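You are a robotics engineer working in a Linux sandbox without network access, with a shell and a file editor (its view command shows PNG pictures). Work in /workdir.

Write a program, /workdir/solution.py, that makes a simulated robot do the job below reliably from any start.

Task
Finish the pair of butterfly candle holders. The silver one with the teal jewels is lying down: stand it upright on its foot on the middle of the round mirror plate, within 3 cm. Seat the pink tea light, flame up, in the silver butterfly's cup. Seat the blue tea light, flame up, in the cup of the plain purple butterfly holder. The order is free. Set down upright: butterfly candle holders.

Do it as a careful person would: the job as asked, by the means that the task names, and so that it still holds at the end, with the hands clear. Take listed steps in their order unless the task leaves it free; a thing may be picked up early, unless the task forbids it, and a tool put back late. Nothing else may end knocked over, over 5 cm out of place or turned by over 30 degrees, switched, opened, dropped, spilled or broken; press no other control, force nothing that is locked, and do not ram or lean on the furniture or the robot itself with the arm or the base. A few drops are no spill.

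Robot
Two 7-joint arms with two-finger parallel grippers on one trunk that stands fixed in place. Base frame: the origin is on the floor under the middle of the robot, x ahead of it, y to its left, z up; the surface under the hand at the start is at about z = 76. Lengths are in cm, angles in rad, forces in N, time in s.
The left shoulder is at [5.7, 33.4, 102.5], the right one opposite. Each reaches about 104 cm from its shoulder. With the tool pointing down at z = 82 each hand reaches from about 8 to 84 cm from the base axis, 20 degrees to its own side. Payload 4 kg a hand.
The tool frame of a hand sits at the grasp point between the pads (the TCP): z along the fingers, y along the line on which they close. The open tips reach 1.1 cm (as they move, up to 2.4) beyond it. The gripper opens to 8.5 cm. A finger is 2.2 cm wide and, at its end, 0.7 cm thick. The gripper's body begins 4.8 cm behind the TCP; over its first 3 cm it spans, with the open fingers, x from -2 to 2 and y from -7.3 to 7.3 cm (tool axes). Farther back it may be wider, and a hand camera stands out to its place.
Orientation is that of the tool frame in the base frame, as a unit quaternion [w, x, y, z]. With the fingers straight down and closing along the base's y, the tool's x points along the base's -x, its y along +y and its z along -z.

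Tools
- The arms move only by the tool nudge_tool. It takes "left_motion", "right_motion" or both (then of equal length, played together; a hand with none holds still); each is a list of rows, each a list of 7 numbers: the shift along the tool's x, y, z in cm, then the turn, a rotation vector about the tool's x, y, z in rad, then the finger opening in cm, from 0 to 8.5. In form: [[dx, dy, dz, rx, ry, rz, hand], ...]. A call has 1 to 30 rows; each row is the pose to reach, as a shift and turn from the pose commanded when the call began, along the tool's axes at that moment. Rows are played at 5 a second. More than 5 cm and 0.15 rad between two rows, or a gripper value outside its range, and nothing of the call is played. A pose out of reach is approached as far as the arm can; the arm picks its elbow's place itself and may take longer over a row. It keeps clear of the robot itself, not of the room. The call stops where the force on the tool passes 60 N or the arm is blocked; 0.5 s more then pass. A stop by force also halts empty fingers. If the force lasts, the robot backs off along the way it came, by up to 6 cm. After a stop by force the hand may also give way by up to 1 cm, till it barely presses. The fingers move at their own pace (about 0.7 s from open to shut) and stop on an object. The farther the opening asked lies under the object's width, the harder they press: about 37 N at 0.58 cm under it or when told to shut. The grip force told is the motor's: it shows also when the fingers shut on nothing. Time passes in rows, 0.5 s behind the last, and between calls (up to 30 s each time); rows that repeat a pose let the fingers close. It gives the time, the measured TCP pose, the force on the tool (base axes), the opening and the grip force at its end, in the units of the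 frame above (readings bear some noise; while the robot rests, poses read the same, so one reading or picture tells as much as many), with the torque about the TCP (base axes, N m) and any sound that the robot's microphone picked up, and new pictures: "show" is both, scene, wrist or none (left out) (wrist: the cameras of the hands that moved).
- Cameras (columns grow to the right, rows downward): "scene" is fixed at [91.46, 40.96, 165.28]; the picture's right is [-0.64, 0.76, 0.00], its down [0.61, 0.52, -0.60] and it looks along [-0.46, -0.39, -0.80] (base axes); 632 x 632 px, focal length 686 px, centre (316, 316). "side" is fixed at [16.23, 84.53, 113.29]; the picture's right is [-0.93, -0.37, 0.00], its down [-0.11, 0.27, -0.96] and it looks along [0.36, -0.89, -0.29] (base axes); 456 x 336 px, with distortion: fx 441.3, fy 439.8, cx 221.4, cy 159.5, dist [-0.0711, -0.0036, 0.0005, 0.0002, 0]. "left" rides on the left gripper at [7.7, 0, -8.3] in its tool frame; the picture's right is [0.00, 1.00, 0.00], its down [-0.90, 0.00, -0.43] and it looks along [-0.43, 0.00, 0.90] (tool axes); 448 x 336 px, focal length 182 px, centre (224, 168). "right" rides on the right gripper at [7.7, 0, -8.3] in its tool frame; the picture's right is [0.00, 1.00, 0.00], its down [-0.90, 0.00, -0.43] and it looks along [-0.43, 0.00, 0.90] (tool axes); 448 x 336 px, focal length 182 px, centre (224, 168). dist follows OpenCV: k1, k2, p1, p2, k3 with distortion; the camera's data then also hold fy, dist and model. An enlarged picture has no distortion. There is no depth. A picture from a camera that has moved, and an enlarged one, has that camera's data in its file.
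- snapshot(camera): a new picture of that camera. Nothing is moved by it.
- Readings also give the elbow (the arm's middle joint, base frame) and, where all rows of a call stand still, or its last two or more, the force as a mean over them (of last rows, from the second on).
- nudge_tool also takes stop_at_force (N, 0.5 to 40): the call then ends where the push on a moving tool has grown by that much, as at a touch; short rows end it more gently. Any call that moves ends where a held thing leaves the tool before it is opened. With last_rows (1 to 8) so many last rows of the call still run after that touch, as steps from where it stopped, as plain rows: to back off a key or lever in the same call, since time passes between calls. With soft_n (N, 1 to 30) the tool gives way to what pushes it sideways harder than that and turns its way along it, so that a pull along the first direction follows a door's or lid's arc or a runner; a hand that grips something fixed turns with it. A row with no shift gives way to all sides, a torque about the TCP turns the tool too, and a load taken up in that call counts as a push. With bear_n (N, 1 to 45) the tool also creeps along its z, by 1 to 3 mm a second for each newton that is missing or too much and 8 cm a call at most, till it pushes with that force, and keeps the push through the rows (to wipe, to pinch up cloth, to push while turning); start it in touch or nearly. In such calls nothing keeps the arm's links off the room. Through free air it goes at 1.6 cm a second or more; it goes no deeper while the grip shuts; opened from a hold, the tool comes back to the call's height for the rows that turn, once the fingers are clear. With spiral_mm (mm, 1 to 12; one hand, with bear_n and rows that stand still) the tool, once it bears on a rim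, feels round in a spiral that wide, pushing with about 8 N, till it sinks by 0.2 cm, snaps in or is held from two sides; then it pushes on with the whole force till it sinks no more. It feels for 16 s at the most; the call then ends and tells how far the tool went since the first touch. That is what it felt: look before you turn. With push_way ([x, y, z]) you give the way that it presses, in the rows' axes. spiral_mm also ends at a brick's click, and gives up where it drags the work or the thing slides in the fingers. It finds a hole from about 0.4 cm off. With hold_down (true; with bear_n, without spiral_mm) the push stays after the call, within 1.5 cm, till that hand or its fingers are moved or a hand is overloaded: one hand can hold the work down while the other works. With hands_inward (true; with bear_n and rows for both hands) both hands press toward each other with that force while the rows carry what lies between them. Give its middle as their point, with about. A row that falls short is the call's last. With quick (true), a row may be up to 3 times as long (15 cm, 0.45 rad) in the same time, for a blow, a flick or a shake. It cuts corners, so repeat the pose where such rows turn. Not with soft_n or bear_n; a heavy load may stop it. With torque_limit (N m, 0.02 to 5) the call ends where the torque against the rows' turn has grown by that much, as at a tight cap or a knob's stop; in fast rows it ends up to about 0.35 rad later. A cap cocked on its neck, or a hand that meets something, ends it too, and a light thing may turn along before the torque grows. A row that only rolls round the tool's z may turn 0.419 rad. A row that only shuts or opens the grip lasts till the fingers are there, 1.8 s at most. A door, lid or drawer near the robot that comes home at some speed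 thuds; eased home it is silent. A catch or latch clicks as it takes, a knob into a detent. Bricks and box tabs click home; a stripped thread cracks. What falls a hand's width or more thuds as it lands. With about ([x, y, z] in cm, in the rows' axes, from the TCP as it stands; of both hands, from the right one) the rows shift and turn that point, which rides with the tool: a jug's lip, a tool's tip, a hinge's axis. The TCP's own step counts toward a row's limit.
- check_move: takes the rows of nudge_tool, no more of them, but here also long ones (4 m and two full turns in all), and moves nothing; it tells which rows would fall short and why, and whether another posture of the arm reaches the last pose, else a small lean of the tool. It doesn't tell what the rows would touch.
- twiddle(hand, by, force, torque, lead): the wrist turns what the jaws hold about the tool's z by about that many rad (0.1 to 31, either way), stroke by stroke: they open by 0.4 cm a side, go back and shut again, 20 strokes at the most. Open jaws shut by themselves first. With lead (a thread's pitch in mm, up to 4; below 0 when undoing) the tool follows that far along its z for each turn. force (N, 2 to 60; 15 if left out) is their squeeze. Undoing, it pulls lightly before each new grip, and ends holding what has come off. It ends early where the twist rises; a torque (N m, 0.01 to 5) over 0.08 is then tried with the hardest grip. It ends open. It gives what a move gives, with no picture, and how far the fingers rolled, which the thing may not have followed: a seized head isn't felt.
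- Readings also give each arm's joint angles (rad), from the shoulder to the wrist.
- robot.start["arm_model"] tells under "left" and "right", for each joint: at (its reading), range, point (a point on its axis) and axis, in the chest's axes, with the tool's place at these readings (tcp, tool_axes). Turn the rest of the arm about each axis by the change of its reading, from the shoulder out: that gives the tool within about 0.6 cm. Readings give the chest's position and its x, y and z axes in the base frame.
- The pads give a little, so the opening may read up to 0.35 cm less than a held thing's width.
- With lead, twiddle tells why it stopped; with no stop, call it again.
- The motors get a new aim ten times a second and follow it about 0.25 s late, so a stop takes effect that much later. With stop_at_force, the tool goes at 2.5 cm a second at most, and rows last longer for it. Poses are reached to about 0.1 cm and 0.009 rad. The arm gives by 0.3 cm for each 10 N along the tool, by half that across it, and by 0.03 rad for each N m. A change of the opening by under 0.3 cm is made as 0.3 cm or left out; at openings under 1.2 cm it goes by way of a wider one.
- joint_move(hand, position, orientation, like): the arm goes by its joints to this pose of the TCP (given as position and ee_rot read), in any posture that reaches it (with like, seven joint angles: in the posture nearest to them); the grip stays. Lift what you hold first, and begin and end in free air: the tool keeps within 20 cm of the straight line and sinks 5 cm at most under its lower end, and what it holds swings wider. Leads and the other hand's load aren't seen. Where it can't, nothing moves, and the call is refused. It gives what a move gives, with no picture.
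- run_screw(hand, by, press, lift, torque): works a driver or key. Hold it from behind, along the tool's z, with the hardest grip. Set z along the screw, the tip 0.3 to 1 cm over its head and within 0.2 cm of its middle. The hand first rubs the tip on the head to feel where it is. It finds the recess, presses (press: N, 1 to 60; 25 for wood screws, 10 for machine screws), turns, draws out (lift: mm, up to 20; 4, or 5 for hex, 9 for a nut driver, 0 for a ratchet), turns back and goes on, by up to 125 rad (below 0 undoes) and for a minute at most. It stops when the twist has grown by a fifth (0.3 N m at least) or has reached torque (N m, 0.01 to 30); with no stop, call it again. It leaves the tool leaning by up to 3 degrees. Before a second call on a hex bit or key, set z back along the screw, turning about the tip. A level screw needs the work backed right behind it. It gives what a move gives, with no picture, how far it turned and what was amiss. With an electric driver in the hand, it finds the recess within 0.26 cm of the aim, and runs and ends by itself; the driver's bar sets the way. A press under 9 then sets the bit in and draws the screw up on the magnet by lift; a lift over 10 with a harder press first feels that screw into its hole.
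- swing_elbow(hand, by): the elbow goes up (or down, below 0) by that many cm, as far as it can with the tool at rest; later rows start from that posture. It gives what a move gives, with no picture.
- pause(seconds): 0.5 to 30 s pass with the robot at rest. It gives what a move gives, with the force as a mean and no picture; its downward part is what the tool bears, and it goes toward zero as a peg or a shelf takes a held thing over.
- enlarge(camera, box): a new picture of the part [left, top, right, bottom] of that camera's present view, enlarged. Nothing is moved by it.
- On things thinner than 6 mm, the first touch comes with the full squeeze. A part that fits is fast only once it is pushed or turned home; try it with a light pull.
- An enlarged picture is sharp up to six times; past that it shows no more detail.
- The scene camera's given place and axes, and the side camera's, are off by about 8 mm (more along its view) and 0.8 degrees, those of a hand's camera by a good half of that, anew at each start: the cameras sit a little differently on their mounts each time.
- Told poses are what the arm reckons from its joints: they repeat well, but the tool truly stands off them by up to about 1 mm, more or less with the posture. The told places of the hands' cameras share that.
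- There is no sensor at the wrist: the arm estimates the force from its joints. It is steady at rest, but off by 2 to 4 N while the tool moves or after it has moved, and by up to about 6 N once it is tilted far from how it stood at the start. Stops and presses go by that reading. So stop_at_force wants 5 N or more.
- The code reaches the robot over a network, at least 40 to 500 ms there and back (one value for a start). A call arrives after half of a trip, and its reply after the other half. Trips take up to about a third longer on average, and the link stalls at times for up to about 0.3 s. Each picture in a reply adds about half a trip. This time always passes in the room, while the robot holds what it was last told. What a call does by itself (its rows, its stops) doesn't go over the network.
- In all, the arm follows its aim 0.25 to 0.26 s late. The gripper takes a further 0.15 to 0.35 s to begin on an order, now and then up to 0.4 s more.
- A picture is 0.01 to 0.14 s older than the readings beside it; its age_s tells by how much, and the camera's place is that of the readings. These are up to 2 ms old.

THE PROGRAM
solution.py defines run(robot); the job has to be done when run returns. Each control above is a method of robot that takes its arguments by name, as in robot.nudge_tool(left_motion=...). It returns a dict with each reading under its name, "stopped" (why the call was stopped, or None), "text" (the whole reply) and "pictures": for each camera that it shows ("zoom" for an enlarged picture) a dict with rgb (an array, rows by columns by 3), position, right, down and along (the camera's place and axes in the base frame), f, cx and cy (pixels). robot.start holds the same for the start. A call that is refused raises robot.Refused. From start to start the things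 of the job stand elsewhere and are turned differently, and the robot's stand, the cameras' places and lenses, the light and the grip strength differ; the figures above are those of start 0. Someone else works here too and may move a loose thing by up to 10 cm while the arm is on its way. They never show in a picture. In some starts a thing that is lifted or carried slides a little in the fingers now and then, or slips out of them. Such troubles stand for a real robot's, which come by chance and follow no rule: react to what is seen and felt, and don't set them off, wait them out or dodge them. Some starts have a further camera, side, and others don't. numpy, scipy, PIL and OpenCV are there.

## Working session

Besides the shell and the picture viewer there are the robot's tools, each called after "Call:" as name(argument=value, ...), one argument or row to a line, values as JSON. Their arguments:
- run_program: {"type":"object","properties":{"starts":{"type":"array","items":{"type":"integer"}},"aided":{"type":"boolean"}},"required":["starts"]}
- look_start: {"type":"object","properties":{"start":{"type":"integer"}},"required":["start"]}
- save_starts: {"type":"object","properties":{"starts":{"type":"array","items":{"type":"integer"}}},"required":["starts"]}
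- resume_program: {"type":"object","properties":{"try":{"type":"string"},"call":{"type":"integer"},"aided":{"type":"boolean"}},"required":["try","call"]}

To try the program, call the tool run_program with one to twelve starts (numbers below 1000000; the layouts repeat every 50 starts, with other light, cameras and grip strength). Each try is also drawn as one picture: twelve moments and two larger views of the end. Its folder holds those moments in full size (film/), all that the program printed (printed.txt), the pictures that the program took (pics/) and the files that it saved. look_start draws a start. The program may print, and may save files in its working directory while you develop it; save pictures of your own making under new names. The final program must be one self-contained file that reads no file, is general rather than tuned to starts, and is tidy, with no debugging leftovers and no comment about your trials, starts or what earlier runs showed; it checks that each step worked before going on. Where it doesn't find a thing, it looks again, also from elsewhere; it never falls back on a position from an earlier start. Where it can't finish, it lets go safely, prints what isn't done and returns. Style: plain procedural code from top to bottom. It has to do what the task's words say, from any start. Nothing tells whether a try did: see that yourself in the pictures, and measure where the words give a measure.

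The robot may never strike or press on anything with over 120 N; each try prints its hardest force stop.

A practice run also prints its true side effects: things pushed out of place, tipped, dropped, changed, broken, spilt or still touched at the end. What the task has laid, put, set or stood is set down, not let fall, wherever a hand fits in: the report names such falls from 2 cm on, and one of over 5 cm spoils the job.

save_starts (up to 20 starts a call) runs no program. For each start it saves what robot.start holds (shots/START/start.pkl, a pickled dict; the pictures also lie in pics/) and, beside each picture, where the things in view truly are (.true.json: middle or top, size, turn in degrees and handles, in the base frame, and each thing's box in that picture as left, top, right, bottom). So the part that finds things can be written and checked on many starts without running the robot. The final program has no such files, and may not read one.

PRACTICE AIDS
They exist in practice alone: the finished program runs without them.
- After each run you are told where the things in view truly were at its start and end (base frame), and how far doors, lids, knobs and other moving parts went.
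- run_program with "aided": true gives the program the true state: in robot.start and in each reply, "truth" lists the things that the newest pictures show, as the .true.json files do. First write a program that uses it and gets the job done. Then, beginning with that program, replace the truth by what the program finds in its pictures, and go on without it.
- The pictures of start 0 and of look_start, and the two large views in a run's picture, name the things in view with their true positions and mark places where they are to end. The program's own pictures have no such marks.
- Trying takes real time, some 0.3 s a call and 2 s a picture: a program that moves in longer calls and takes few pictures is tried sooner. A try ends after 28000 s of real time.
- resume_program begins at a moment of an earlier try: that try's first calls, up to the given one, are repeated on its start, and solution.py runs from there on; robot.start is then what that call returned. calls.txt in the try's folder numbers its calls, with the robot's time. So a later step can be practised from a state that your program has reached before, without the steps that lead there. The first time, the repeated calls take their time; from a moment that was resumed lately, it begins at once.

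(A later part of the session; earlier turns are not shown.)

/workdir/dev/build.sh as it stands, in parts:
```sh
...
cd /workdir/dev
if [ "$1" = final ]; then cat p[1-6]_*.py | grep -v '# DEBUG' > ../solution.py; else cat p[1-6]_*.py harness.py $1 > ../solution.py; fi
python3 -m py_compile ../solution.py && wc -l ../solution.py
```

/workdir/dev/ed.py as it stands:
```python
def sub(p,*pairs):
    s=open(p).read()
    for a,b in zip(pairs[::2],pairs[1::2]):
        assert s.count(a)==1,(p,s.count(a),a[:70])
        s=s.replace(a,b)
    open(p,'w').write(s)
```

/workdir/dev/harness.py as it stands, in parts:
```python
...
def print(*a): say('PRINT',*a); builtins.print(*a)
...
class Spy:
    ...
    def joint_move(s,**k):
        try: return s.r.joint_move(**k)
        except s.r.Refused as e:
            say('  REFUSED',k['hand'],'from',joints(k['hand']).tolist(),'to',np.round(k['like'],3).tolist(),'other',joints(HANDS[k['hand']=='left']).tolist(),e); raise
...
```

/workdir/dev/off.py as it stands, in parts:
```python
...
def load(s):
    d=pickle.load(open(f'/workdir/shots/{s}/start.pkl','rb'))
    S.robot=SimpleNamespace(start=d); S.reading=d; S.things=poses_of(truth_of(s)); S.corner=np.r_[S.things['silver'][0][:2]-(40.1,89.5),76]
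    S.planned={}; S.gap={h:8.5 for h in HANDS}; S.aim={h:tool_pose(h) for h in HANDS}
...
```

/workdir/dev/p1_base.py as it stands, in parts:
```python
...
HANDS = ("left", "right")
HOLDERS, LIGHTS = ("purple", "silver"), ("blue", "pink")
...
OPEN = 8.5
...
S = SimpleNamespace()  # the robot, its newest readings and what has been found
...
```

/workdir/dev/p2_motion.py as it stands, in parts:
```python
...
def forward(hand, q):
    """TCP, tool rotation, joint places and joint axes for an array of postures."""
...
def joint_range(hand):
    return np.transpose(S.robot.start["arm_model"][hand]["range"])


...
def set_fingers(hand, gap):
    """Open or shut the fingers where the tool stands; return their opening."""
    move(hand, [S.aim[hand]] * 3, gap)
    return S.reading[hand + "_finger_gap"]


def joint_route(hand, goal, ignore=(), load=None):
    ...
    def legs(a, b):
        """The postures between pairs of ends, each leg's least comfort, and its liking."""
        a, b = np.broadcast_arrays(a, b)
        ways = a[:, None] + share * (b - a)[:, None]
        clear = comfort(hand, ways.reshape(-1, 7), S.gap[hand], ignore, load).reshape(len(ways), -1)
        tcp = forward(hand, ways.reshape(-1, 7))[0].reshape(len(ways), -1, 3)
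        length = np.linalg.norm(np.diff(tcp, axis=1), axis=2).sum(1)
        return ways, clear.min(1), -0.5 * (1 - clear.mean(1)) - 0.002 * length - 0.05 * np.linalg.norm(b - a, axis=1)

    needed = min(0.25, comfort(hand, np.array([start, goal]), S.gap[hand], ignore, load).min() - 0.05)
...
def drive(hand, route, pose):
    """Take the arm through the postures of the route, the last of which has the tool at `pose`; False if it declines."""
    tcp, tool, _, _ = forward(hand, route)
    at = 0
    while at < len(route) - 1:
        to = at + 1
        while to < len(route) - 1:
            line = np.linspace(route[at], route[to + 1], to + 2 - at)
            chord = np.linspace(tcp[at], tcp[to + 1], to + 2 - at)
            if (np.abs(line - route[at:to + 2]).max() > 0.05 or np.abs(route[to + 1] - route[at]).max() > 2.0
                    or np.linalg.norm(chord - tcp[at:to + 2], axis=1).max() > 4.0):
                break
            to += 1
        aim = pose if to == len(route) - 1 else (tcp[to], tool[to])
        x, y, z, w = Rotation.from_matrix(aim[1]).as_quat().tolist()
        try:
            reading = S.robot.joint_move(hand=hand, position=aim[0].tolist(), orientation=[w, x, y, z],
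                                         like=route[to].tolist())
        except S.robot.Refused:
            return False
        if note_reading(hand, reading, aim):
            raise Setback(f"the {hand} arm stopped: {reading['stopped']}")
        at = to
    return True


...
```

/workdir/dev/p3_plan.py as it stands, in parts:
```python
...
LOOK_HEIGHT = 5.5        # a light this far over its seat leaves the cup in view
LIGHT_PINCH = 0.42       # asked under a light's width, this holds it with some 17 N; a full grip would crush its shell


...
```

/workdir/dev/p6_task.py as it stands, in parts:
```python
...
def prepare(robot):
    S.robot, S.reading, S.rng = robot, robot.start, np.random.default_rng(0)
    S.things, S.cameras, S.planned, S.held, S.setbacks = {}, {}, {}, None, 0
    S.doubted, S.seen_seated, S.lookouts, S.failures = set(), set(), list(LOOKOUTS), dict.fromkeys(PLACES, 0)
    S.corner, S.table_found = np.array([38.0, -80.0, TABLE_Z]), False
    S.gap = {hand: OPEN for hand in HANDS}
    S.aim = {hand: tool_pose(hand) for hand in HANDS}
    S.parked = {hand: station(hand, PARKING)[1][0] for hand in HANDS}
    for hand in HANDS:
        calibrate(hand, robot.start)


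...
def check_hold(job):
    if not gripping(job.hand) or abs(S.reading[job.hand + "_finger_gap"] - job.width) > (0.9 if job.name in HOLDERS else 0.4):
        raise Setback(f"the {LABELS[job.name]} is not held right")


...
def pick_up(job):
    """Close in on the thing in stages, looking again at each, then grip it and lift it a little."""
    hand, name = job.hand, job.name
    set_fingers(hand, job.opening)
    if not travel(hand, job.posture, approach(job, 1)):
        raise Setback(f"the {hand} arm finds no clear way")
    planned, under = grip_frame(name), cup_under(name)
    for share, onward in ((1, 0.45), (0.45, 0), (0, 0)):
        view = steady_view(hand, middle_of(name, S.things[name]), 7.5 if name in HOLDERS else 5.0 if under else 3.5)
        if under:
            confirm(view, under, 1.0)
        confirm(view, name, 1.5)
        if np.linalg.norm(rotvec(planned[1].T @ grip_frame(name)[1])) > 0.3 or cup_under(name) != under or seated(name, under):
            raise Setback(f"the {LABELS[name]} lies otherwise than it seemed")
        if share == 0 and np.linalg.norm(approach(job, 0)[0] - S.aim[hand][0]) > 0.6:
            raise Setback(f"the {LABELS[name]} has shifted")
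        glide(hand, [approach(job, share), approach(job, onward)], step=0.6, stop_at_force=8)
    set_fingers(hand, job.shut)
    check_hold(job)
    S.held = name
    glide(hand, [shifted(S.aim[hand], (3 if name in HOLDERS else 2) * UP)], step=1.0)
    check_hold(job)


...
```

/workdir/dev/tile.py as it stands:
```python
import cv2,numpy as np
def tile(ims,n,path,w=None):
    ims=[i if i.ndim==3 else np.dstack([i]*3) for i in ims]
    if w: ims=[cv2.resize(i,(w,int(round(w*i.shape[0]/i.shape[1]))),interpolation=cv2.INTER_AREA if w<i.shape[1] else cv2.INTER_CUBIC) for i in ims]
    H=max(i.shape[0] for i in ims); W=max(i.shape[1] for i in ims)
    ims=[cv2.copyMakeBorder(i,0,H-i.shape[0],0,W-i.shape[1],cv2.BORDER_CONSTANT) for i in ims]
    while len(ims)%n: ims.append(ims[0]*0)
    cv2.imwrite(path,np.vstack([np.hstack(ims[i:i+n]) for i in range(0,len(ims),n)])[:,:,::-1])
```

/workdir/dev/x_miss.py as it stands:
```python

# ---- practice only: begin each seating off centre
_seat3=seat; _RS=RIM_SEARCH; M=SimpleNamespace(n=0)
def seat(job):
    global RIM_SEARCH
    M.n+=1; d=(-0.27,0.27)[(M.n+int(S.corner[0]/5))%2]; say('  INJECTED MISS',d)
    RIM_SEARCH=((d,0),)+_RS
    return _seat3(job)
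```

```bash
cd /workdir && ls runs | tail -20; grep -v ' track ' runs/020_start32/log.txt | grep -v 'find.*True' | cut -c1-170 | head -90
```

```text
015_start6
015_start8
016_start17
017_start18
018_start17
018_start21
018_start22
018_start6
019_start23
019_start24
019_start25
019_start26
019_start27
019_start28
019_start29
019_start30
020_start28
020_start31
020_start32
020_start33
   0 calib left 0.88 [ 0.06 -0.15  0.34]
   0 calib right 0.81 [-0.08 -0.56  0.5 ]
   8   table True [ 40.24 -79.81  76.  ] [ 0.28 -0.04]
   8     search mirror r #4 share 0.50 err [ 0.27 -0.01 -0.04] 0.3deg (stale)
   8     search purple r #5 share 0.59 err [ 0.23  0.08 -0.03] 0.2deg
   8     search silver l #6 share 0.40 err [-0.25  0.18  0.05] 0.3deg
   8     search silver r #7 share 0.52 err [0.25 0.09 0.1 ] 0.3deg
   8     search blue l #8 share 0.50 err [-0.13  0.12  0.13] 0.1deg
   8     search pink l #9 share 0.54 err [-0.17  0.09  0.12] 0.0deg
   8 JOB blue right into purple score 1.00 chain 0.98 cost 0.00 goal [ 58.14 -25.88  76.37] 37 cpu 17
  68   INJECTED MISS 0.27
  70     hold blue #13 gap 3.77 9.6 [ 0.06  0.   -0.15] [-0.37  0.39  0.14] err [-0.02  0.06 -0.02] 0.2deg
  74     hold blue #14 gap 3.77 9.1 [ 0.07  0.   -0.15] [-0.27  0.46  0.11] err [-0.06  0.08  0.  ] 1.1deg
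  81     hold blue #15 gap 3.77 9.7 [ 0.14 -0.   -0.18] [-0.08  5.65  0.04] err [-0.11  0.09  0.06] 7.2deg BAD
  83   SET ASIDE
  93     hold blue #16 gap 3.77 9.5 [ 0.1  -0.   -0.14] [-0.08  5.21  0.04] err [-0.12  0.02  0.01] 0.4deg
  97     stop right stopped in row 9 (right hand): the force on the tool changed by as much as was asked; the  [56.93  9.54 78.7 ] [-1.5, -0.3, -0.8]
  97   let go at [ 0.03  0.07 -0.01] stopped in row 9 (right hand): the force on the tool changed by as much as was asked; the commanded pose now lies on the row's line, 
 102 PRINT Setback: the blue tea light has slid in the fingers
 117 JOB blue right into purple score 1.00 chain 0.96 cost 0.00 goal [ 57.87 -25.91  76.44] -113 cpu 26
 168   INJECTED MISS -0.27
 169     hold blue #28 gap 3.77 10.0 [ 0.02 -0.   -0.09] [-0.12 -0.46  0.05] err [-0.07  0.05  0.09] 1.7deg
 174     hold blue #29 gap 3.77 9.4 [ 0.02 -0.   -0.09] [ 0.08 -0.39 -0.01] err [-0.02  0.09  0.06] 0.3deg
 178     stop right stopped in row 6 (right hand): the force on the tool changed by as much as was asked; the  [ 57.81 -25.8   80.49] [-1.8, -0.7, 2.6]
 180     hold blue #30 gap 3.77 9.5 [-0.01 -0.   -0.09] [-0.09 -1.72  0.04] err [-0.03  0.04  0.03] 3.0deg
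 185     hold blue #31 gap 3.77 9.7 [-0.04 -0.02 -0.07] [ 0.3  -2.14 -0.04] err [ 0.03  0.08 -0.02] 3.2deg
 185   let go at [0.08 0.01 0.96] None
 202 JOB silver right into None score 0.79 chain 0.79 cost 0.00 goal [48.17 -5.01 76.21] 75 cpu 34
 251     hold silver #43 gap 7.34 19.4 [0.1  0.02 0.  ] [ 0.17  0.   -0.24] err [-0.09 -0.02  0.03] 0.4deg
 256     stop right stopped in row 7 (right hand): the force on the tool changed by as much as was asked; the  [47.74 -6.62 79.57] [-2.0, 1.2, 1.3]
 256   let go at [0.04 0.07 0.22] stopped in row 7 (right hand): the force on the tool changed by as much as was asked; the commanded pose now lies on the row's line, as 
 274 JOB pink left into silver score 1.00 chain 0.90 cost 0.00 goal [48.28 -4.24 76.72] 165 cpu 42
 325   INJECTED MISS 0.27
 326     hold pink #55 gap 3.77 9.4 [ 0.16  0.01 -0.04] [-0.36  0.39  0.11] err [-0.07  0.05  0.  ] 0.2deg
 331     hold pink #56 gap 3.77 9.8 [ 0.16  0.01 -0.05] [-0.48  0.31  0.14] err [0.03 0.08 0.05] 0.3deg
 336     stop left stopped in row 6 (left hand): the force on the tool changed by as much as was asked; the c [48.65 -3.64 80.63] [-0.2, 0.2, -0.1]
 340     hold pink #57 gap 3.77 9.4 [ 0.34  0.   -0.12] [-0.06 11.06  0.02] err [ 0.04  0.34 -0.03] 20.0deg BAD
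 342   SET ASIDE
 353     hold pink #58 gap 3.77 9.5 [ 0.3 -0.  -0.1] [-0.05 10.77  0.03] err [ 0.03  0.03 -0.01] 0.3deg
 357     stop left stopped in row 8 (left hand): the force on the tool changed by as much as was asked; the c [57.42  9.72 78.72] [-0.5, 2.2, 1.8]
 357   let go at [-0.01  0.08 -0.04] stopped in row 8 (left hand): the force on the tool changed by as much as was asked; the commanded pose now lies on the row's line, a
 362 PRINT Setback: the pink tea light has slid in the fingers
 379 JOB pink right into silver score 1.00 chain 0.90 cost 0.01 goal [48.38 -3.89 76.68] 75 cpu 52
 422   INJECTED MISS -0.27
 423     hold pink #70 gap 3.71 9.8 [ 0.03 -0.01 -0.13] [-0.2  -0.48  0.1 ] err [-0.03  0.1   0.08] 0.8deg
 428     hold pink #71 gap 3.71 9.3 [ 0.04 -0.01 -0.13] [-0.02 -0.3   0.06] err [-0.13  0.14  0.06] 0.5deg
 435     hold pink #72 gap 3.71 9.1 [-0.09 -0.01 -0.15] [-0.12 -8.17  0.07] err [-0.04  0.08  0.11] 1.8deg
 437   SET ASIDE
 445     hold pink #73 gap 3.71 8.9 [-0.09 -0.01 -0.14] [-0.08 -8.26  0.06] err [-0.07  0.09  0.1 ] 0.2deg
 450     stop right stopped in row 8 (right hand): the force on the tool changed by as much as was asked; the  [57.35  9.18 78.83] [-1.5, -0.1, 0.6]
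 450   let go at [0.06 0.06 0.08] stopped in row 8 (right hand): the force on the tool changed by as much as was asked; the commanded pose now lies on the row's line, as 
 455 PRINT Setback: the pink tea light has slid in the fingers
 472 JOB pink right into silver score 1.00 chain 0.90 cost 0.01 goal [48.26 -3.98 76.67] 14 cpu 62
 511   INJECTED MISS 0.27
 512     hold pink #85 gap 3.77 9.2 [ 0.06 -0.02 -0.1 ] [ 0.24  0.21 -0.03] err [-0.01  0.09  0.1 ] 1.3deg
 517     hold pink #86 gap 3.77 9.6 [ 0.07 -0.02 -0.1 ] [ 0.31  0.31 -0.05] err [-0.11  0.08  0.1 ] 0.5deg
 523     hold pink #87 gap 3.77 9.9 [ 0.26 -0.03 -0.2 ] [ 1.01 11.5  -0.38] err [0.06 0.28 0.07] 16.9deg BAD
 526   SET ASIDE
 537     hold pink #88 gap 3.77 9.4 [ 0.23 -0.03 -0.17] [ 0.97 11.2  -0.39] err [-0.12  0.16  0.09] 0.2deg
 542     stop right stopped in row 8 (right hand): the force on the tool changed by as much as was asked; the  [56.85  9.66 78.67] [-2.2, -1.4, 1.4]
 542   let go at [-0.01  0.04  0.01] stopped in row 8 (right hand): the force on the tool changed by as much as was asked; the commanded pose now lies on the row's line, 
 546 PRINT Setback: the pink tea light has slid in the fingers
 561 JOB pink left into silver score 1.00 chain 0.90 cost 0.01 goal [48.27 -3.86 76.7 ] -74 cpu 74
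 614   INJECTED MISS -0.27
 615     hold pink #100 gap 3.77 9.9 [ 0.08  0.01 -0.1 ] [-0.26  0.26  0.08] err [ 0.05 -0.    0.07] 0.9deg
 619     hold pink #101 gap 3.77 10.2 [ 0.08  0.01 -0.1 ] [-0.31  0.14  0.1 ] err [0.04 0.07 0.03] 1.0deg
 625     hold pink #102 gap 3.77 9.6 [-0.03 -0.01 -0.14] [ 0.35 -8.73 -0.07] err [-0.12 -0.05  0.07] 18.6deg BAD
 627   let go at [0.15 0.56 1.01] None
 647 JOB pink left into None score 0.94 chain 0.81 cost 0.29 goal [53.24 12.   76.  ] 90 cpu 83
 688     hold pink #114 gap 3.77 9.4 [-0.23  0.01  0.48] [ -0.34 -22.73   0.09] err [-0.16 -0.41 -0.02] 44.7deg BAD
 692     stop left stopped in row 8 (left hand): the force on the tool changed by as much as was asked; the c [53.25 11.9  79.41] [-1.2, 0.9, -0.7]
 692   let go at [ 0.01 -0.05  0.03] stopped in row 8 (left hand): the force on the tool changed by as much as was asked; the commanded pose now lies on the row's line, a
 713 JOB pink left into silver score 1.00 chain 0.89 cost 0.00 goal [48.37 -3.53 76.71] 49 cpu 90
 753   INJECTED MISS 0.27
 754     hold pink #127 gap 3.77 9.4 [ 0.12  0.01 -0.07] [-0.18  0.23  0.04] err [0.04 0.04 0.01] 0.1deg
 759     hold pink #128 gap 3.77 9.0 [ 0.11 -0.   -0.06] [ 0.07  0.27 -0.03] err [0.03 0.12 0.08] 0.3deg
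 764     hold pink #129 gap 3.77 9.6 [ 0.44  0.02 -0.26] [-0.8  13.92  0.35] err [-0.09  0.31  0.1 ] 14.9deg BAD
 767   let go at [-0.1  -0.84  1.16] None
 780 PRINT Setback: the pink tea light is not where it was
 794     search pink r #137 share 0.48 err [-0.    0.24  0.14] 25.4deg BAD
 794 JOB pink left into None score 0.70 chain 0.61 cost 0.23 goal [57.24  9.   76.  ] 33 cpu 98
 834     hold pink #141 gap 3.77 9.1 [0.59 0.01 0.08] [-0.22 23.36  0.22] err [ 0.16  0.29 -0.01] 24.8deg BAD
 836     stop left out of reach [58.51  9.37 81.68] [-0.7, 1.8, -1.3]
 838   SET ASIDE
 842     stop left out of reach [58.31  9.41 85.7 ] [0.4, 0.4, -0.5]
 842 PRINT Could not set it aside: the left arm stopped: out of reach
 846     stop left stopped in row 16 (left hand): the force on the tool changed by as much as was asked; the  [58.27  9.47 78.87] [-1.2, 1.3, 0.6]
 851     stop left out of reach [58.04  9.45 87.83] [-0.1, 0.4, -2.3]
 851 PRINT Setback: the left arm stopped: out of reach
 870 JOB pink left into silver score 1.00 chain 0.90 cost 0.00 goal [48.21 -4.16 76.67] 136 cpu 105
```

```bash
cd /workdir && grep -h REFUSED runs/*/log.txt | cut -c1-420 | head -30; grep -c REFUSED runs/*/log.txt | grep -v ':0'
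```

```text
 196   REFUSED left from [0.649, 1.192, 1.009, 0.583, -0.71, 0.07, -1.698] to [0.676, 1.263, 0.669, 0.48, -1.249, -0.522, -1.736] other [0.382, 0.433, 1.726, 1.684, 2.714, -1.536, 2.178] it found no way there; nothing moved
 296   REFUSED right from [-0.19, 0.545, -0.665, 1.028, -1.754, -1.55, -0.04] to [-0.139, 0.638, -0.568, 1.142, -0.98, -1.334, 0.209] other [1.138, -0.421, 1.501, 1.688, 0.422, 1.491, -2.021] it found no way there; nothing moved
 296   REFUSED right from [-0.19, 0.545, -0.665, 1.028, -1.754, -1.55, -0.04] to [-0.237, 0.601, -0.643, 1.193, -0.788, -1.217, 0.27] other [1.138, -0.421, 1.501, 1.688, 0.422, 1.491, -2.021] it found no way there; nothing moved
 296   REFUSED right from [-0.19, 0.545, -0.665, 1.028, -1.754, -1.55, -0.04] to [-0.304, 0.598, -0.699, 1.336, -0.873, -1.362, 0.242] other [1.138, -0.421, 1.501, 1.688, 0.422, 1.491, -2.021] it found no way there; nothing moved
 296   REFUSED right from [-0.19, 0.545, -0.665, 1.028, -1.754, -1.55, -0.04] to [-0.158, 0.685, -0.531, 1.143, -0.97, -1.198, 0.244] other [1.138, -0.421, 1.501, 1.688, 0.422, 1.491, -2.021] it found no way there; nothing moved
 332   REFUSED right from [-0.183, 0.784, -0.737, 0.977, -0.974, -1.426, 0.36] to [-0.16, 0.977, -0.754, 1.031, -0.035, -1.237, 0.739] other [1.147, -0.421, 1.515, 1.681, 0.419, 1.496, -2.012] it found no way there; nothing moved
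 332   REFUSED right from [-0.183, 0.784, -0.737, 0.977, -0.974, -1.426, 0.36] to [-0.107, 0.878, -0.513, 1.018, -0.066, -1.204, 0.665] other [1.147, -0.421, 1.515, 1.681, 0.419, 1.496, -2.012] it found no way there; nothing moved
 332   REFUSED right from [-0.183, 0.784, -0.737, 0.977, -0.974, -1.426, 0.36] to [-0.146, 0.909, -0.633, 0.967, -0.133, -1.223, 0.648] other [1.147, -0.421, 1.515, 1.681, 0.419, 1.496, -2.012] it found no way there; nothing moved
 332   REFUSED right from [-0.183, 0.784, -0.737, 0.977, -0.974, -1.426, 0.36] to [-0.129, 0.95, -0.643, 0.982, -0.075, -1.191, 0.707] other [1.147, -0.421, 1.515, 1.681, 0.419, 1.496, -2.012] it found no way there; nothing moved
runs/018_start6/log.txt:1
runs/020_start31/log.txt:8
```

```bash
cd /workdir && cat dev/off.py; grep -v ' track ' runs/020_start31/log.txt | grep -v 'find.*True' | cut -c1-150 | sed -n 20,75p; sed -n 1,3p runs/020_start31/calls.txt | cut -c1-300
```

```text
import pickle,json,glob,time,sys,os
src=''.join(open(f).read() for f in sorted(glob.glob('/workdir/dev/p[0-9]_*.py')))
exec(src)
np.set_printoptions(precision=2,suppress=True,linewidth=160)
def truth_of(s):
    T={}
    for f in glob.glob(f'/workdir/shots/{s}/pics/*.true.json'):
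        for t in json.load(open(f))['things']:
            if 'centre' in t: T[t['name']]=t
    return T
NAMES={'silver':'jewelled butterfly candle holder','purple':'plain butterfly candle holder','mirror':'mirror candle plate','pink':'pink battery tea light','blue':'blue battery tea light'}
def poses_of(T):
    out={}
    for k,n in NAMES.items():
        if n not in T: continue
        t=T[n]; R=Rotation.from_euler('ZX',[t['yaw'],-t['tilt']],degrees=True).as_matrix()
        out[k]=(np.array(t['centre'])-R[:,2]*{'silver':5.35,'purple':5.35,'mirror':0.15}.get(k,1.85),R)
    return out
def load(s):
    d=pickle.load(open(f'/workdir/shots/{s}/start.pkl','rb'))
    S.robot=SimpleNamespace(start=d); S.reading=d; S.things=poses_of(truth_of(s)); S.corner=np.r_[S.things['silver'][0][:2]-(40.1,89.5),76]
    S.planned={}; S.gap={h:8.5 for h in HANDS}; S.aim={h:tool_pose(h) for h in HANDS}
import tile
S.cameras={}
def draw(view,pose,outline,im=None,col=(255,0,0),k=2):
    if im is None: im=cv2.resize(np.clip(view.rgb,0,255).astype(np.uint8),None,fx=k,fy=k,interpolation=cv2.INTER_CUBIC)
    if len(outline):
        for u in project(view,apply(pose,outline[:,:3])): cv2.circle(im,tuple(np.round(((u+0.5)*k-0.5)*8).astype(int).tolist()),7,col,-1,cv2.LINE_AA,3)
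    return im
def logs(pattern):
    for d in sorted(glob.glob('/workdir/runs/'+pattern)):
        try: L=pickle.load(open(d+'/log.pkl','rb'))
        except Exception: continue
        def rd(e): h=e['hand']; return {'pictures':{h:e['pic']},h+'_finger_gap':e['gap'],h+'_position':e['tool'][0],h+'_ee_rot':np.roll(Rotation.from_matrix(e['tool'][1]).as_quat(),1)}
        for e in L:
            if e['tag']=='startfingers': calibrate(e['hand'],rd(e))
        for i,e in enumerate(L):
            if 'hand' in e: yield d.split('/')[-1]+'/%d'%i,e['tag'],(lambda e=e:view_of(rd(e),e['hand'],e['hand'])),e['truth']
def tune(obs,make,P,sig,rounds=6,width=1.0):
    """obs: list of [view,name,pose0,freedom]; make(P)->shape"""
    P=np.array(P,float); P0=P.copy(); sig=np.array(sig,float); m=len(P); xs=[]
    for v,name,pose,fr in obs:
        p,q=fit(v,name,make(P),pose,fr,12); w=rotvec(p[1]@pose[1].T); xs.append(np.linalg.lstsq(fr.T,np.r_[p[0]-pose[0],w],rcond=None)[0])
    for it in range(rounds):
        H=np.diag(1/sig**2); g=(P0-P)/sig**2; keep=[]; tot=[]
        for (v,name,pose,fr),x in zip(obs,xs):
            now=twisted(pose,x@fr,pose[0]); ol=make(P)(v,now); u,n=outline_pixels(v,now,ol); off=np.arange(-5,5.1,0.5)
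            st,be,ce=edge_belief(v,name,u[:,None]+off[:,None]*n[:,None],n[:,None],now[0]); be*=np.where(ol[:,9:]>0,ce,1)
            b,h,a=st[:,:-2],st[:,1:-1],st[:,2:]; r,c=np.nonzero((h>b)&(h>=a)&(be[:,1:-1]>0.2)); f=off[c+1]+0.25*((b-a)/(b-2*h+a-1e-6))[r,c]
            w=be[r,c+1]*np.exp(-0.5*(f/(width*(2 if it<rounds//2 else 1)))**2); tot.append(w.sum()/len(ol))
            Jx=np.column_stack([((project(v,apply(twisted(pose,(x+0.01*e)@fr,pose[0]),ol[:,:3]))-u)*n).sum(1)/0.01 for e in np.eye(len(x))])[r]
            cols=[]
            for e in np.eye(m):
                for d in (1e-4,-1e-4,1e-6):
                    o2=make(P+d*e)(v,now)
                    if len(o2)==len(ol): break
                cols.append(((project(v,apply(now,o2[:,:3]))-u)*n).sum(1)/d if len(o2)==len(ol) else 0*u[:,0])
            Jp=np.column_stack(cols)[r]; A=np.linalg.inv(Jx.T@(w[:,None]*Jx)+np.eye(len(x))); B=Jx.T@(w[:,None]*Jp); gx=Jx.T@(w*f)-x
            H+=Jp.T@(w[:,None]*Jp)-B.T@A@B; g+=Jp.T@(w*f)-B.T@A@gx; keep.append((A,B,gx))
        dP=np.linalg.solve(H,g); P+=dP
        for x,(A,B,gx) in zip(xs,keep): x+=A@(gx-B@dP)
    print('P',P.round(3).tolist(),'\nsd',np.sqrt(np.diag(np.linalg.inv(H))).round(3).tolist(),'share',np.percentile(tot,[0,50,100]))
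    return P,[twisted(pose,x@fr,pose[0]) for (v,name,pose,fr),x in zip(obs,xs)]
class Run:
    def __init__(s,name):
        s.dir=glob.glob('/workdir/runs/'+name)[0]; s.L=pickle.load(open(s.dir+'/views.pkl','rb')); s.cams=None
    def rd(s,i):
        e=s.L[i]; h=e['hand']; p=dict(e['pic']); p['rgb']=cv2.imdecode(p['rgb'],-1)
        return {'pictures':{h:p},h+'_finger_gap':e['gap'],h+'_position':e['tool'][0],h+'_ee_rot':np.roll(Rotation.from_matrix(e['tool'][1]).as_quat(),1)}
    def view(s,i):
        if s.cams is None:
            S.cameras={}
            for k in (0,1): calibrate(s.L[k]['hand'],s.rd(k))
            s.cams=S.cameras
        S.cameras=s.cams; e=s.L[i]; S.things=dict(e['things']); S.held=e['held']; S.corner=e['corner']
        return view_of(s.rd(i),e['hand'],e['hand'])
def runs(pattern):
    for d in sorted(glob.glob('/workdir/runs/'+pattern)):
        if os.path.exists(d+'/views.pkl'): yield Run(d.split('/')[-1])
 201     search blue r #34 share 0.52 err [-0.03  0.    0.1 ] 0.0deg
 201 JOB blue right into purple score 1.00 chain 0.87 cost 0.01 goal [ 57.15 -48.53  76.35] 95 cpu 52
 244   INJECTED MISS -0.27
 245     hold blue #39 gap 3.69 14.1 [0.06 0.   0.43] [-0.05 -1.88  0.03] err [ 0.07 -0.04 -0.02] 3.7deg
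 249     hold blue #40 gap 3.69 13.8 [ 0.05 -0.    0.45] [ 0.01 -1.76  0.  ] err [ 0.09  0.01 -0.13] 3.6deg
 253     stop right stopped in row 7 (right hand): the force on the tool changed by as much as was asked; the  [ 56.94 -48.72  80.95] [-0.5, -1.8, 0.1
 255     hold blue #41 gap 3.69 13.5 [0.05 0.   0.45] [-0.05 -2.    0.02] err [ 0.07 -0.02 -0.08] 3.8deg
 261     hold blue #42 gap 3.69 13.4 [ 0.01 -0.01  0.46] [ 0.19 -2.75 -0.04] err [ 0.07  0.01 -0.1 ] 6.0deg
 261   let go at [ 0.01 -0.    0.51] None
 278 JOB silver right into None score 0.80 chain 0.71 cost 0.00 goal [57.42  0.76 76.23] 15 cpu 63
 296   REFUSED right from [-0.19, 0.545, -0.665, 1.028, -1.754, -1.55, -0.04] to [-0.139, 0.638, -0.568, 1.142, -0.98, -1.334, 0.209] other [1.138, -0
 296   REFUSED right from [-0.19, 0.545, -0.665, 1.028, -1.754, -1.55, -0.04] to [-0.237, 0.601, -0.643, 1.193, -0.788, -1.217, 0.27] other [1.138, -0
 296   REFUSED right from [-0.19, 0.545, -0.665, 1.028, -1.754, -1.55, -0.04] to [-0.304, 0.598, -0.699, 1.336, -0.873, -1.362, 0.242] other [1.138, -
 296   REFUSED right from [-0.19, 0.545, -0.665, 1.028, -1.754, -1.55, -0.04] to [-0.158, 0.685, -0.531, 1.143, -0.97, -1.198, 0.244] other [1.138, -0
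 300 PRINT Setback: the right arm finds no clear way
 311 JOB silver right into None score 0.80 chain 0.71 cost 0.07 goal [57.42  0.76 76.23] 15 cpu 72
 332   REFUSED right from [-0.183, 0.784, -0.737, 0.977, -0.974, -1.426, 0.36] to [-0.16, 0.977, -0.754, 1.031, -0.035, -1.237, 0.739] other [1.147, -
 332   REFUSED right from [-0.183, 0.784, -0.737, 0.977, -0.974, -1.426, 0.36] to [-0.107, 0.878, -0.513, 1.018, -0.066, -1.204, 0.665] other [1.147, 
 332   REFUSED right from [-0.183, 0.784, -0.737, 0.977, -0.974, -1.426, 0.36] to [-0.146, 0.909, -0.633, 0.967, -0.133, -1.223, 0.648] other [1.147, 
 332   REFUSED right from [-0.183, 0.784, -0.737, 0.977, -0.974, -1.426, 0.36] to [-0.129, 0.95, -0.643, 0.982, -0.075, -1.191, 0.707] other [1.147, -
 336 PRINT Setback: the right arm finds no clear way
 350 JOB silver right into None score 0.80 chain 0.71 cost 0.04 goal [57.42  0.76 76.23] 15 cpu 79
 411     hold silver #68 gap 7.35 30.6 [0.08 0.01 0.1 ] [ 0.06 -0.27 -0.18] err [ 0.05 -0.02  0.06] 0.5deg
 416     stop right stopped in row 8 (right hand): the force on the tool changed by as much as was asked; the  [55.68  0.37 79.53] [1.0, -3.0, -3.9]
 416   let go at [0.04 0.08 0.1 ] stopped in row 8 (right hand): the force on the tool changed by as much as was asked; the commanded pose now lies on
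 441 JOB pink left into silver score 1.00 chain 0.88 cost 0.00 goal [58.17  1.01 76.74] 105 cpu 87
 485   INJECTED MISS 0.27
 486     hold pink #80 gap 3.72 11.7 [0.09 0.01 0.04] [-0.23 -0.49  0.06] err [ 0.08  0.05 -0.08] 0.9deg
 490     hold pink #81 gap 3.72 11.8 [0.09 0.   0.05] [-0.14 -0.42  0.04] err [ 0.11  0.04 -0.06] 0.4deg
 494     stop left stopped in row 6 (left hand): the force on the tool changed by as much as was asked; the c [58.9   1.1  80.97] [-0.5, -0.1, 1.2]
 496     hold pink #82 gap 3.72 11.3 [0.11 0.01 0.04] [-0.21  0.28  0.06] err [ 0.14  0.09 -0.02] 0.9deg
 502     hold pink #83 gap 3.72 12.5 [0.14 0.01 0.02] [-0.24  0.63  0.07] err [ 0.19  0.02 -0.02] 0.5deg
 502   let go at [-0.03  0.    0.93] None
 529 PRINT Done: the silver holder stands on the mirror and both tea lights are seated.
 529 END cpu 92
1 3.4 s joint_move
2 4.9 s joint_move
3 6.9 s joint_move
```

```bash
cd /workdir/dev && cat > r1.py <<'EOF'
from off import *
load(31)
for a,b in [([-0.19, 0.545, -0.665, 1.028, -1.754, -1.55, -0.04],[-0.139, 0.638, -0.568, 1.142, -0.98, -1.334, 0.209]),
 ([-0.19, 0.545, -0.665, 1.028, -1.754, -1.55, -0.04],[-0.304, 0.598, -0.699, 1.336, -0.873, -1.362, 0.242]),
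 ([-0.183, 0.784, -0.737, 0.977, -0.974, -1.426, 0.36],[-0.16, 0.977, -0.754, 1.031, -0.035, -1.237, 0.739])]:
    q=np.linspace(a,b,5); tcp,tool,pl,ax=forward('right',q)
    for i in range(5): print(tcp[i],'z',tool[i][:,2],'x',tool[i][:,0],'elbow',pl[i,3],'wrist',pl[i,5])
    print()
print(joint_range('right'))
load(6)
q=np.linspace([0.649, 1.192, 1.009, 0.583, -0.71, 0.07, -1.698],[0.676, 1.263, 0.669, 0.48, -1.249, -0.522, -1.736],5); tcp,tool,pl,ax=forward('left',q)
for i in range(5): print(tcp[i],'z',tool[i][:,2],'x',tool[i][:,0],'elbow',pl[i,3],'wrist',pl[i,5])
print(joint_range('left'))
EOF
python3 r1.py; grep -n . ../runs/020_start31/calls.txt | awk '$2>270 && $2<365' | cut -c1-80 | tr '\n' ';'
```

```text
[ 67.61 -50.32 126.83] z [ 0.38 -0.79 -0.48] x [-0.92 -0.36 -0.14] elbow [ 26.99 -37.72 138.67] wrist [ 55.95 -25.87 141.8 ]
[ 70.07 -52.02 130.09] z [ 0.42 -0.85 -0.31] x [-0.9  -0.43 -0.04] elbow [ 27.88 -37.59 138.15] wrist [ 56.94 -25.66 139.61]
[ 72.57 -52.39 133.53] z [ 0.48 -0.87 -0.12] x [-0.87 -0.49  0.08] elbow [ 28.76 -37.44 137.62] wrist [ 57.83 -25.44 137.39]
[ 75.08 -51.38 136.85] z [ 0.53 -0.85  0.05] x [-0.83 -0.51  0.22] elbow [ 29.63 -37.27 137.06] wrist [ 58.62 -25.23 135.14]
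[ 77.58 -49.03 139.72] z [ 0.59 -0.78  0.22] x [-0.79 -0.49  0.37] elbow [ 30.48 -37.07 136.49] wrist [ 59.3  -25.02 132.86]

[ 67.61 -50.32 126.83] z [ 0.38 -0.79 -0.48] x [-0.92 -0.36 -0.14] elbow [ 26.99 -37.72 138.67] wrist [ 55.95 -25.87 141.8 ]
[ 69.17 -53.1  129.89] z [ 0.41 -0.86 -0.29] x [-0.9  -0.43 -0.  ] elbow [ 27.31 -38.42 138.38] wrist [ 56.37 -26.42 138.97]
[ 70.95 -54.24 133.11] z [ 0.47 -0.88 -0.1 ] x [-0.87 -0.48  0.16] elbow [ 27.6  -39.14 138.09] wrist [ 56.55 -27.02 136.15]
[ 72.93 -53.74 136.06] z [ 0.53 -0.84  0.09] x [-0.81 -0.48  0.33] elbow [ 27.86 -39.89 137.79] wrist [ 56.49 -27.65 133.35]
[ 74.99 -51.66 138.35] z [ 0.61 -0.75  0.25] x [-0.75 -0.44  0.5 ] elbow [ 28.1  -40.65 137.49] wrist [ 56.2  -28.32 130.61]

[ 79.74 -52.19 134.7 ] z [ 0.53 -0.84  0.1 ] x [-0.8  -0.45  0.4 ] elbow [ 34.82 -39.05 132.58] wrist [ 63.44 -26.05 131.74]
[ 82.61 -49.3  137.37] z [ 0.58 -0.76  0.28] x [-0.75 -0.37  0.55] elbow [ 36.24 -39.13 131.13] wrist [ 64.57 -25.68 128.74]
[ 85.18 -44.98 139.25] z [ 0.63 -0.64  0.44] x [-0.71 -0.25  0.66] elbow [ 37.6  -39.19 129.61] wrist [ 65.53 -25.28 125.69]
[ 87.28 -39.45 140.09] z [ 0.68 -0.47  0.56] x [-0.67 -0.09  0.73] elbow [ 38.89 -39.22 128.03] wrist [ 66.33 -24.84 122.61]
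[ 88.76 -33.01 139.7 ] z [ 0.7  -0.28  0.65] x [-0.66  0.09  0.75] elbow [ 40.1  -39.22 126.39] wrist [ 66.95 -24.36 119.51]

[[-3.05 -2.2  -3.05  0.03 -3.05 -2.04 -3.05]
 [ 3.05  2.2   3.05  2.53  3.05  2.04  3.05]]
[ 99.33  -0.28 117.14] z [ 0.99 -0.15 -0.03] x [0.15 0.99 0.07] elbow [ 37.8    9.91 117.53] wrist [ 68.75   4.37 118.15]
[ 98.51  -4.54 118.88] z [ 0.97 -0.22  0.08] x [ 0.23  0.96 -0.14] elbow [ 37.82   9.51 116.86] wrist [ 68.4    2.21 116.42]
[ 97.49  -6.83 120.75] z [ 0.96 -0.22  0.19] x [ 0.28  0.9  -0.34] elbow [ 37.82   9.11 116.19] wrist [ 67.92   0.1  114.83]
[ 96.51  -7.24 122.17] z [ 0.94 -0.17  0.28] x [ 0.3   0.79 -0.53] elbow [ 37.81   8.73 115.52] wrist [ 67.32  -1.93 113.37]
[ 95.64  -6.06 122.59] z [ 0.94 -0.07  0.34] x [ 0.3   0.66 -0.69] elbow [ 37.79   8.36 114.84] wrist [ 66.62  -3.89 112.06]
[[-3.05 -2.2  -3.05  0.03 -3.05 -2.04 -3.05]
 [ 3.05  2.2   3.05  2.53  3.05  2.04  3.05]]
136:136 271.1 s joint_move;137:137 272.7 s joint_move;138:138 275.4 s joint_move;139:139 276.6 s joint_move;140:140 277.6 s pause;141:141 277.7 s snapshot;142:142 277.8 s snapshot;143:143 277.9 s enlarge;144:144 278.1 s enlarge;145:145 278.2 s enlarge;146:146 278.3 s enlarge;147:147 278.4 s enlarge;148:148 288.2 s joint_move;149:149 289.4 s joint_move;150:150 290.8 s joint_move;151:151 292.4 s nudge_tool;152:152 296.2 s joint_move;153:153 298.7 s pause;154:154 299.9 s nudge_tool;155:155 301.7 s joint_move;156:156 305.0 s joint_move;157:157 307.1 s joint_move;158:158 309.6 s joint_move;159:159 310.7 s pause;160:160 310.8 s snapshot;161:161 310.9 s snapshot;162:162 311.0 s enlarge;163:163 311.1 s enlarge;164:164 311.2 s enlarge;165:165 311.4 s enlarge;166:166 311.5 s enlarge;167:167 321.2 s joint_move;168:168 322.8 s joint_move;169:169 324.1 s joint_move;170:170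 325.2 s nudge_tool;171:171 328.8 s joint_move;172:172 332.1 s joint_move;173:173 334.6 s pause;174:174 335.8 s nudge_tool;175:175 337.3 s joint_move;176:176 339.7 s joint_move;177:177 341.1 s joint_move;178:178 344.1 s joint_move;179:179 347.7 s joint_move;180:180 348.8 s joint_move;181:181 349.8 s pause;182:182 349.9 s snapshot;183:183 350.0 s snapshot;184:184 350.1 s enlarge;185:185 350.2 s enlarge;186:186 350.3 s enlarge;187:187 350.5 s enlarge;188:188 350.6 s enlarge;189:189 359.6 s joint_move;190:190 360.8 s joint_move;191:191 362.8 s joint_move;192:192 363.9 s nudge_tool;
```

```bash
cd /workdir && ls shots/31/pics runs/020_start31 runs/020_start31/film | head -60; python3 -c "
import json
for t in json.load(open('shots/31/pics/000_scene.true.json'))['things']: print(t.get('name'),t.get('centre') or t.get('top'),t.get('size'))
"
```

```text
runs/020_start31:
calls.txt
film
film.png
log.txt
pics
printed.txt
solution.py
views.pkl

runs/020_start31/film:
00_0s.png
01_46s.png
02_66s.png
03_91s.png
04_122s.png
05_158s.png
06_194s.png
07_242s.png
08_305s.png
09_380s.png
10_450s.png
11_530s.png

shots/31/pics:
000_left.json
000_left.png
000_left.true.json
000_right.json
000_right.png
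000_right.true.json
000_scene.json
000_scene.png
000_scene.true.json
000_side.json
000_side.png
000_side.true.json
jewelled butterfly candle holder [82.9, 5.3, 77.8] [12.9, 8.5, 10.8]
mirror candle plate [57.2, 0.4, 76.3] [8.8, 8.8]
pink battery tea light [61.6, 35.1, 77.8] [3.8, 3.8, 3.7]
tea light cup [85.1, 9.7, 79.0] [4.0, 4.0]
blue battery tea light [58.6, 25.5, 77.8] [3.8, 3.8, 3.7]
plain holder cup [57.1, -48.6, 76.4] [4.0, 4.0]
mirror candle plate [57.2, 0.4, 76.1] [12.7, 12.7, 0.3]
tweezers leg [77.0, 23.4, 76.4] None
tweezers [77.7, 22.9, 76.5] [11.5, 0.5, 0.9]
wax gem picker [79.0, 26.5, 76.3] [14.0, 0.8, 0.7]
spare rhinestone sheet [79.0, 34.5, 76.0] [7.5, 14.0, 0.0]
large rhinestone sheet [81.5, 15.0, 76.0] [8.3, 17.4, 0.0]
hot glue stick [76.9, -34.0, 87.3] [10.0, 0.7, 0.7]
glue gun switch [78.9, -33.6, 89.3] None
plain butterfly candle holder [57.8, -48.1, 81.4] [12.8, 8.5, 10.7]
hot glue stick [76.7, -17.3, 76.5] [10.0, 0.7, 0.7]
```

View /workdir/start0/pics/000_side.png

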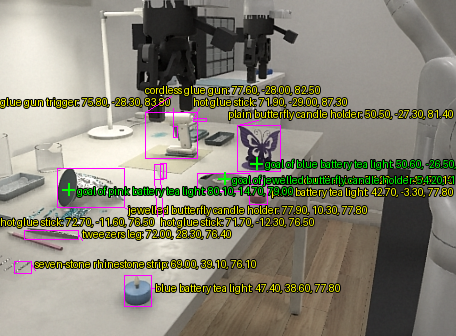

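```bash
cd /workdir && cat dev/x_probe.py; grep -h -i -E "probe|squeeze|ask" runs/01[67]*/log.txt | grep -v 'stop ' | head -40; for d in runs/01[89]* runs/020*; do echo -n "$d: "; grep -E "hold (blue|pink|silver)" $d/log.txt | awk '{k=$3; if(!(k in s)){s[k]=1; printf "%s %s %s | ",k,$6,$7}} END{print ""}'; done
```

```text
def seat(job):
    hand = job.hand
    job.attitude = put_pose(job)[1]
    aim_at_cup(job, steady_view(hand, cup_of(S.things[job.into]) + 3.2 * UP, 6.0), 1.5)
    glide(hand, [put_hover(job)])
    u=unit(job.attitude[:,0]*(1,1,0)); v=np.cross(UP,u)
    def probe(du,dv):
        glide(hand, [shifted(put_pose(job), 2.2 * UP)], step=0.6)
        aim_at_cup(job, steady_view(hand, cup_of(S.things[job.into]) + 1.8 * UP, 4.4), 0.4)
        put = shifted(put_pose(job), du*u+dv*v)
        glide(hand, [shifted(put, 2.2 * UP), shifted(put, 1.8 * UP)], step=0.2)
        st=move(hand, [shifted(put, 0.65 * UP)], step=0.15, stop_at_force=5)
        check_hold(job)
        d=tool_pose(hand)[0]-put[0]
        say('PROBE',job.name,hand,'%.2f %.2f  depth %.2f'%(du,dv,d[2]),'lat %.2f %.2f'%(d@u,d@v),'tilt %.3f'%tilt_of(job.goal),bool(st),'#%d'%(len(H.log)-1))
        return d[2]<1.08
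    us=np.arange(-0.32,0.33,0.08); ok=[probe(x,0) for x in us]
    u0=us[ok].mean() if any(ok) else -0.1
    vs=np.array([-0.24,-0.16,-0.08,0.08,0.16,0.24]); ok=[probe(u0,x) for x in vs]
    v0=np.r_[0,vs[ok]].mean()
    if probe(u0,v0): return let_go(job)
    raise Setback('no')
runs/018_start17: blue 3.72 15.1 | silver 7.36 38.4 | pink 3.69 14.4 | 
runs/018_start21: blue 3.73 15.4 | silver 7.36 27.9 | pink 3.67 15.0 | 
runs/018_start22: blue 3.72 12.4 | silver 7.35 22.8 | pink 3.75 12.6 | 
runs/018_start6: blue 3.75 9.9 | silver 7.28 18.6 | pink 3.75 9.2 | 
runs/019_start23: blue 3.77 12.2 | silver 7.36 20.8 | pink 3.77 12.1 | 
runs/019_start24: blue 3.69 15.0 | silver 7.35 27.7 | pink 3.76 17.2 | 
runs/019_start25: blue 3.69 18.5 | silver 7.35 33.7 | pink 3.72 19.0 | 
runs/019_start26: blue 3.77 13.1 | silver 7.37 34.6 | pink 3.77 13.0 | 
runs/019_start27: blue 3.67 14.2 | silver 7.36 37.6 | pink 3.75 14.3 | 
runs/019_start28: blue 3.71 8.9 | silver 7.36 20.4 | pink 3.78 9.6 | 
runs/019_start29: blue 3.72 15.9 | silver 7.36 29.9 | pink 3.72 15.8 | 
runs/019_start30: blue 3.72 11.4 | silver 7.36 32.3 | pink 3.72 12.6 | 
runs/020_start28: blue 3.78 10.3 | silver 7.36 20.7 | pink 3.78 9.7 | 
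runs/020_start31: blue 3.72 11.4 | silver 7.35 30.6 | pink 3.72 11.7 | 
runs/020_start32: blue 3.77 9.6 | silver 7.34 19.4 | pink 3.77 9.4 | 
runs/020_start33: blue 3.74 15.8 | silver 7.37 41.4 | pink 3.71 15.6 | grep: runs/01[67]*/log.txt: No such file or directory
```

```bash
cd /workdir/dev && python3 - <<'EOF'
from ed import sub
sub('p3_plan.py','''LIGHT_PINCH = 0.42       # asked under a light's width, this holds it with some 17 N; a full grip would crush its shell
''','''LIGHT_PINCH = 0.42       # a light is gripped this far under its width; a full grip could crush its shell
FIRM = 11.0              # held with less than this force, a light tips in the fingers at a touch
''')
sub('p6_task.py','''    set_fingers(hand, job.shut)
    check_hold(job)
    S.held = name
''','''    set_fingers(hand, job.shut)
    check_hold(job)
    if name in LIGHTS and S.reading[hand + "_grip_force"] < FIRM:
        set_fingers(hand, job.shut - 0.31)
    S.held = name
''')
sub('p2_motion.py','''        return ways, clear.min(1), -0.5 * (1 - clear.mean(1)) - 0.002 * length - 0.05 * np.linalg.norm(b - a, axis=1)
''','''        shunned = (cKDTree(S.refused).query(tcp)[0] < 18).mean(1)
        return ways, clear.min(1), 0.5 * clear.mean(1) - 3 * shunned - 0.002 * length - 0.05 * np.linalg.norm(b - a, axis=1)
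''','''        except S.robot.Refused:
            return False
''','''        except S.robot.Refused:
            S.refused.append(aim[0])
            return False
''')
sub('p6_task.py','''    S.gap = {hand: OPEN for hand in HANDS}
''','''    S.refused = [np.zeros(3)]  # places to which a move by the joints was declined
    S.gap = {hand: OPEN for hand in HANDS}
''')
sub('harness.py','''        try: return s.r.joint_move(**k)
''','''        try:
            w,x,y,z=k['orientation']; R=Rotation.from_quat([x,y,z,w]).as_matrix()
            with open('jm.txt','a') as f: builtins.print(k['hand'],*np.round(k['position'],1),*np.round(R[:,2],2),*np.round(k['like'],2),file=f)
            return s.r.joint_move(**k)
''')
EOF
./build.sh x_miss.py
```

```text
1571 ../solution.py
```

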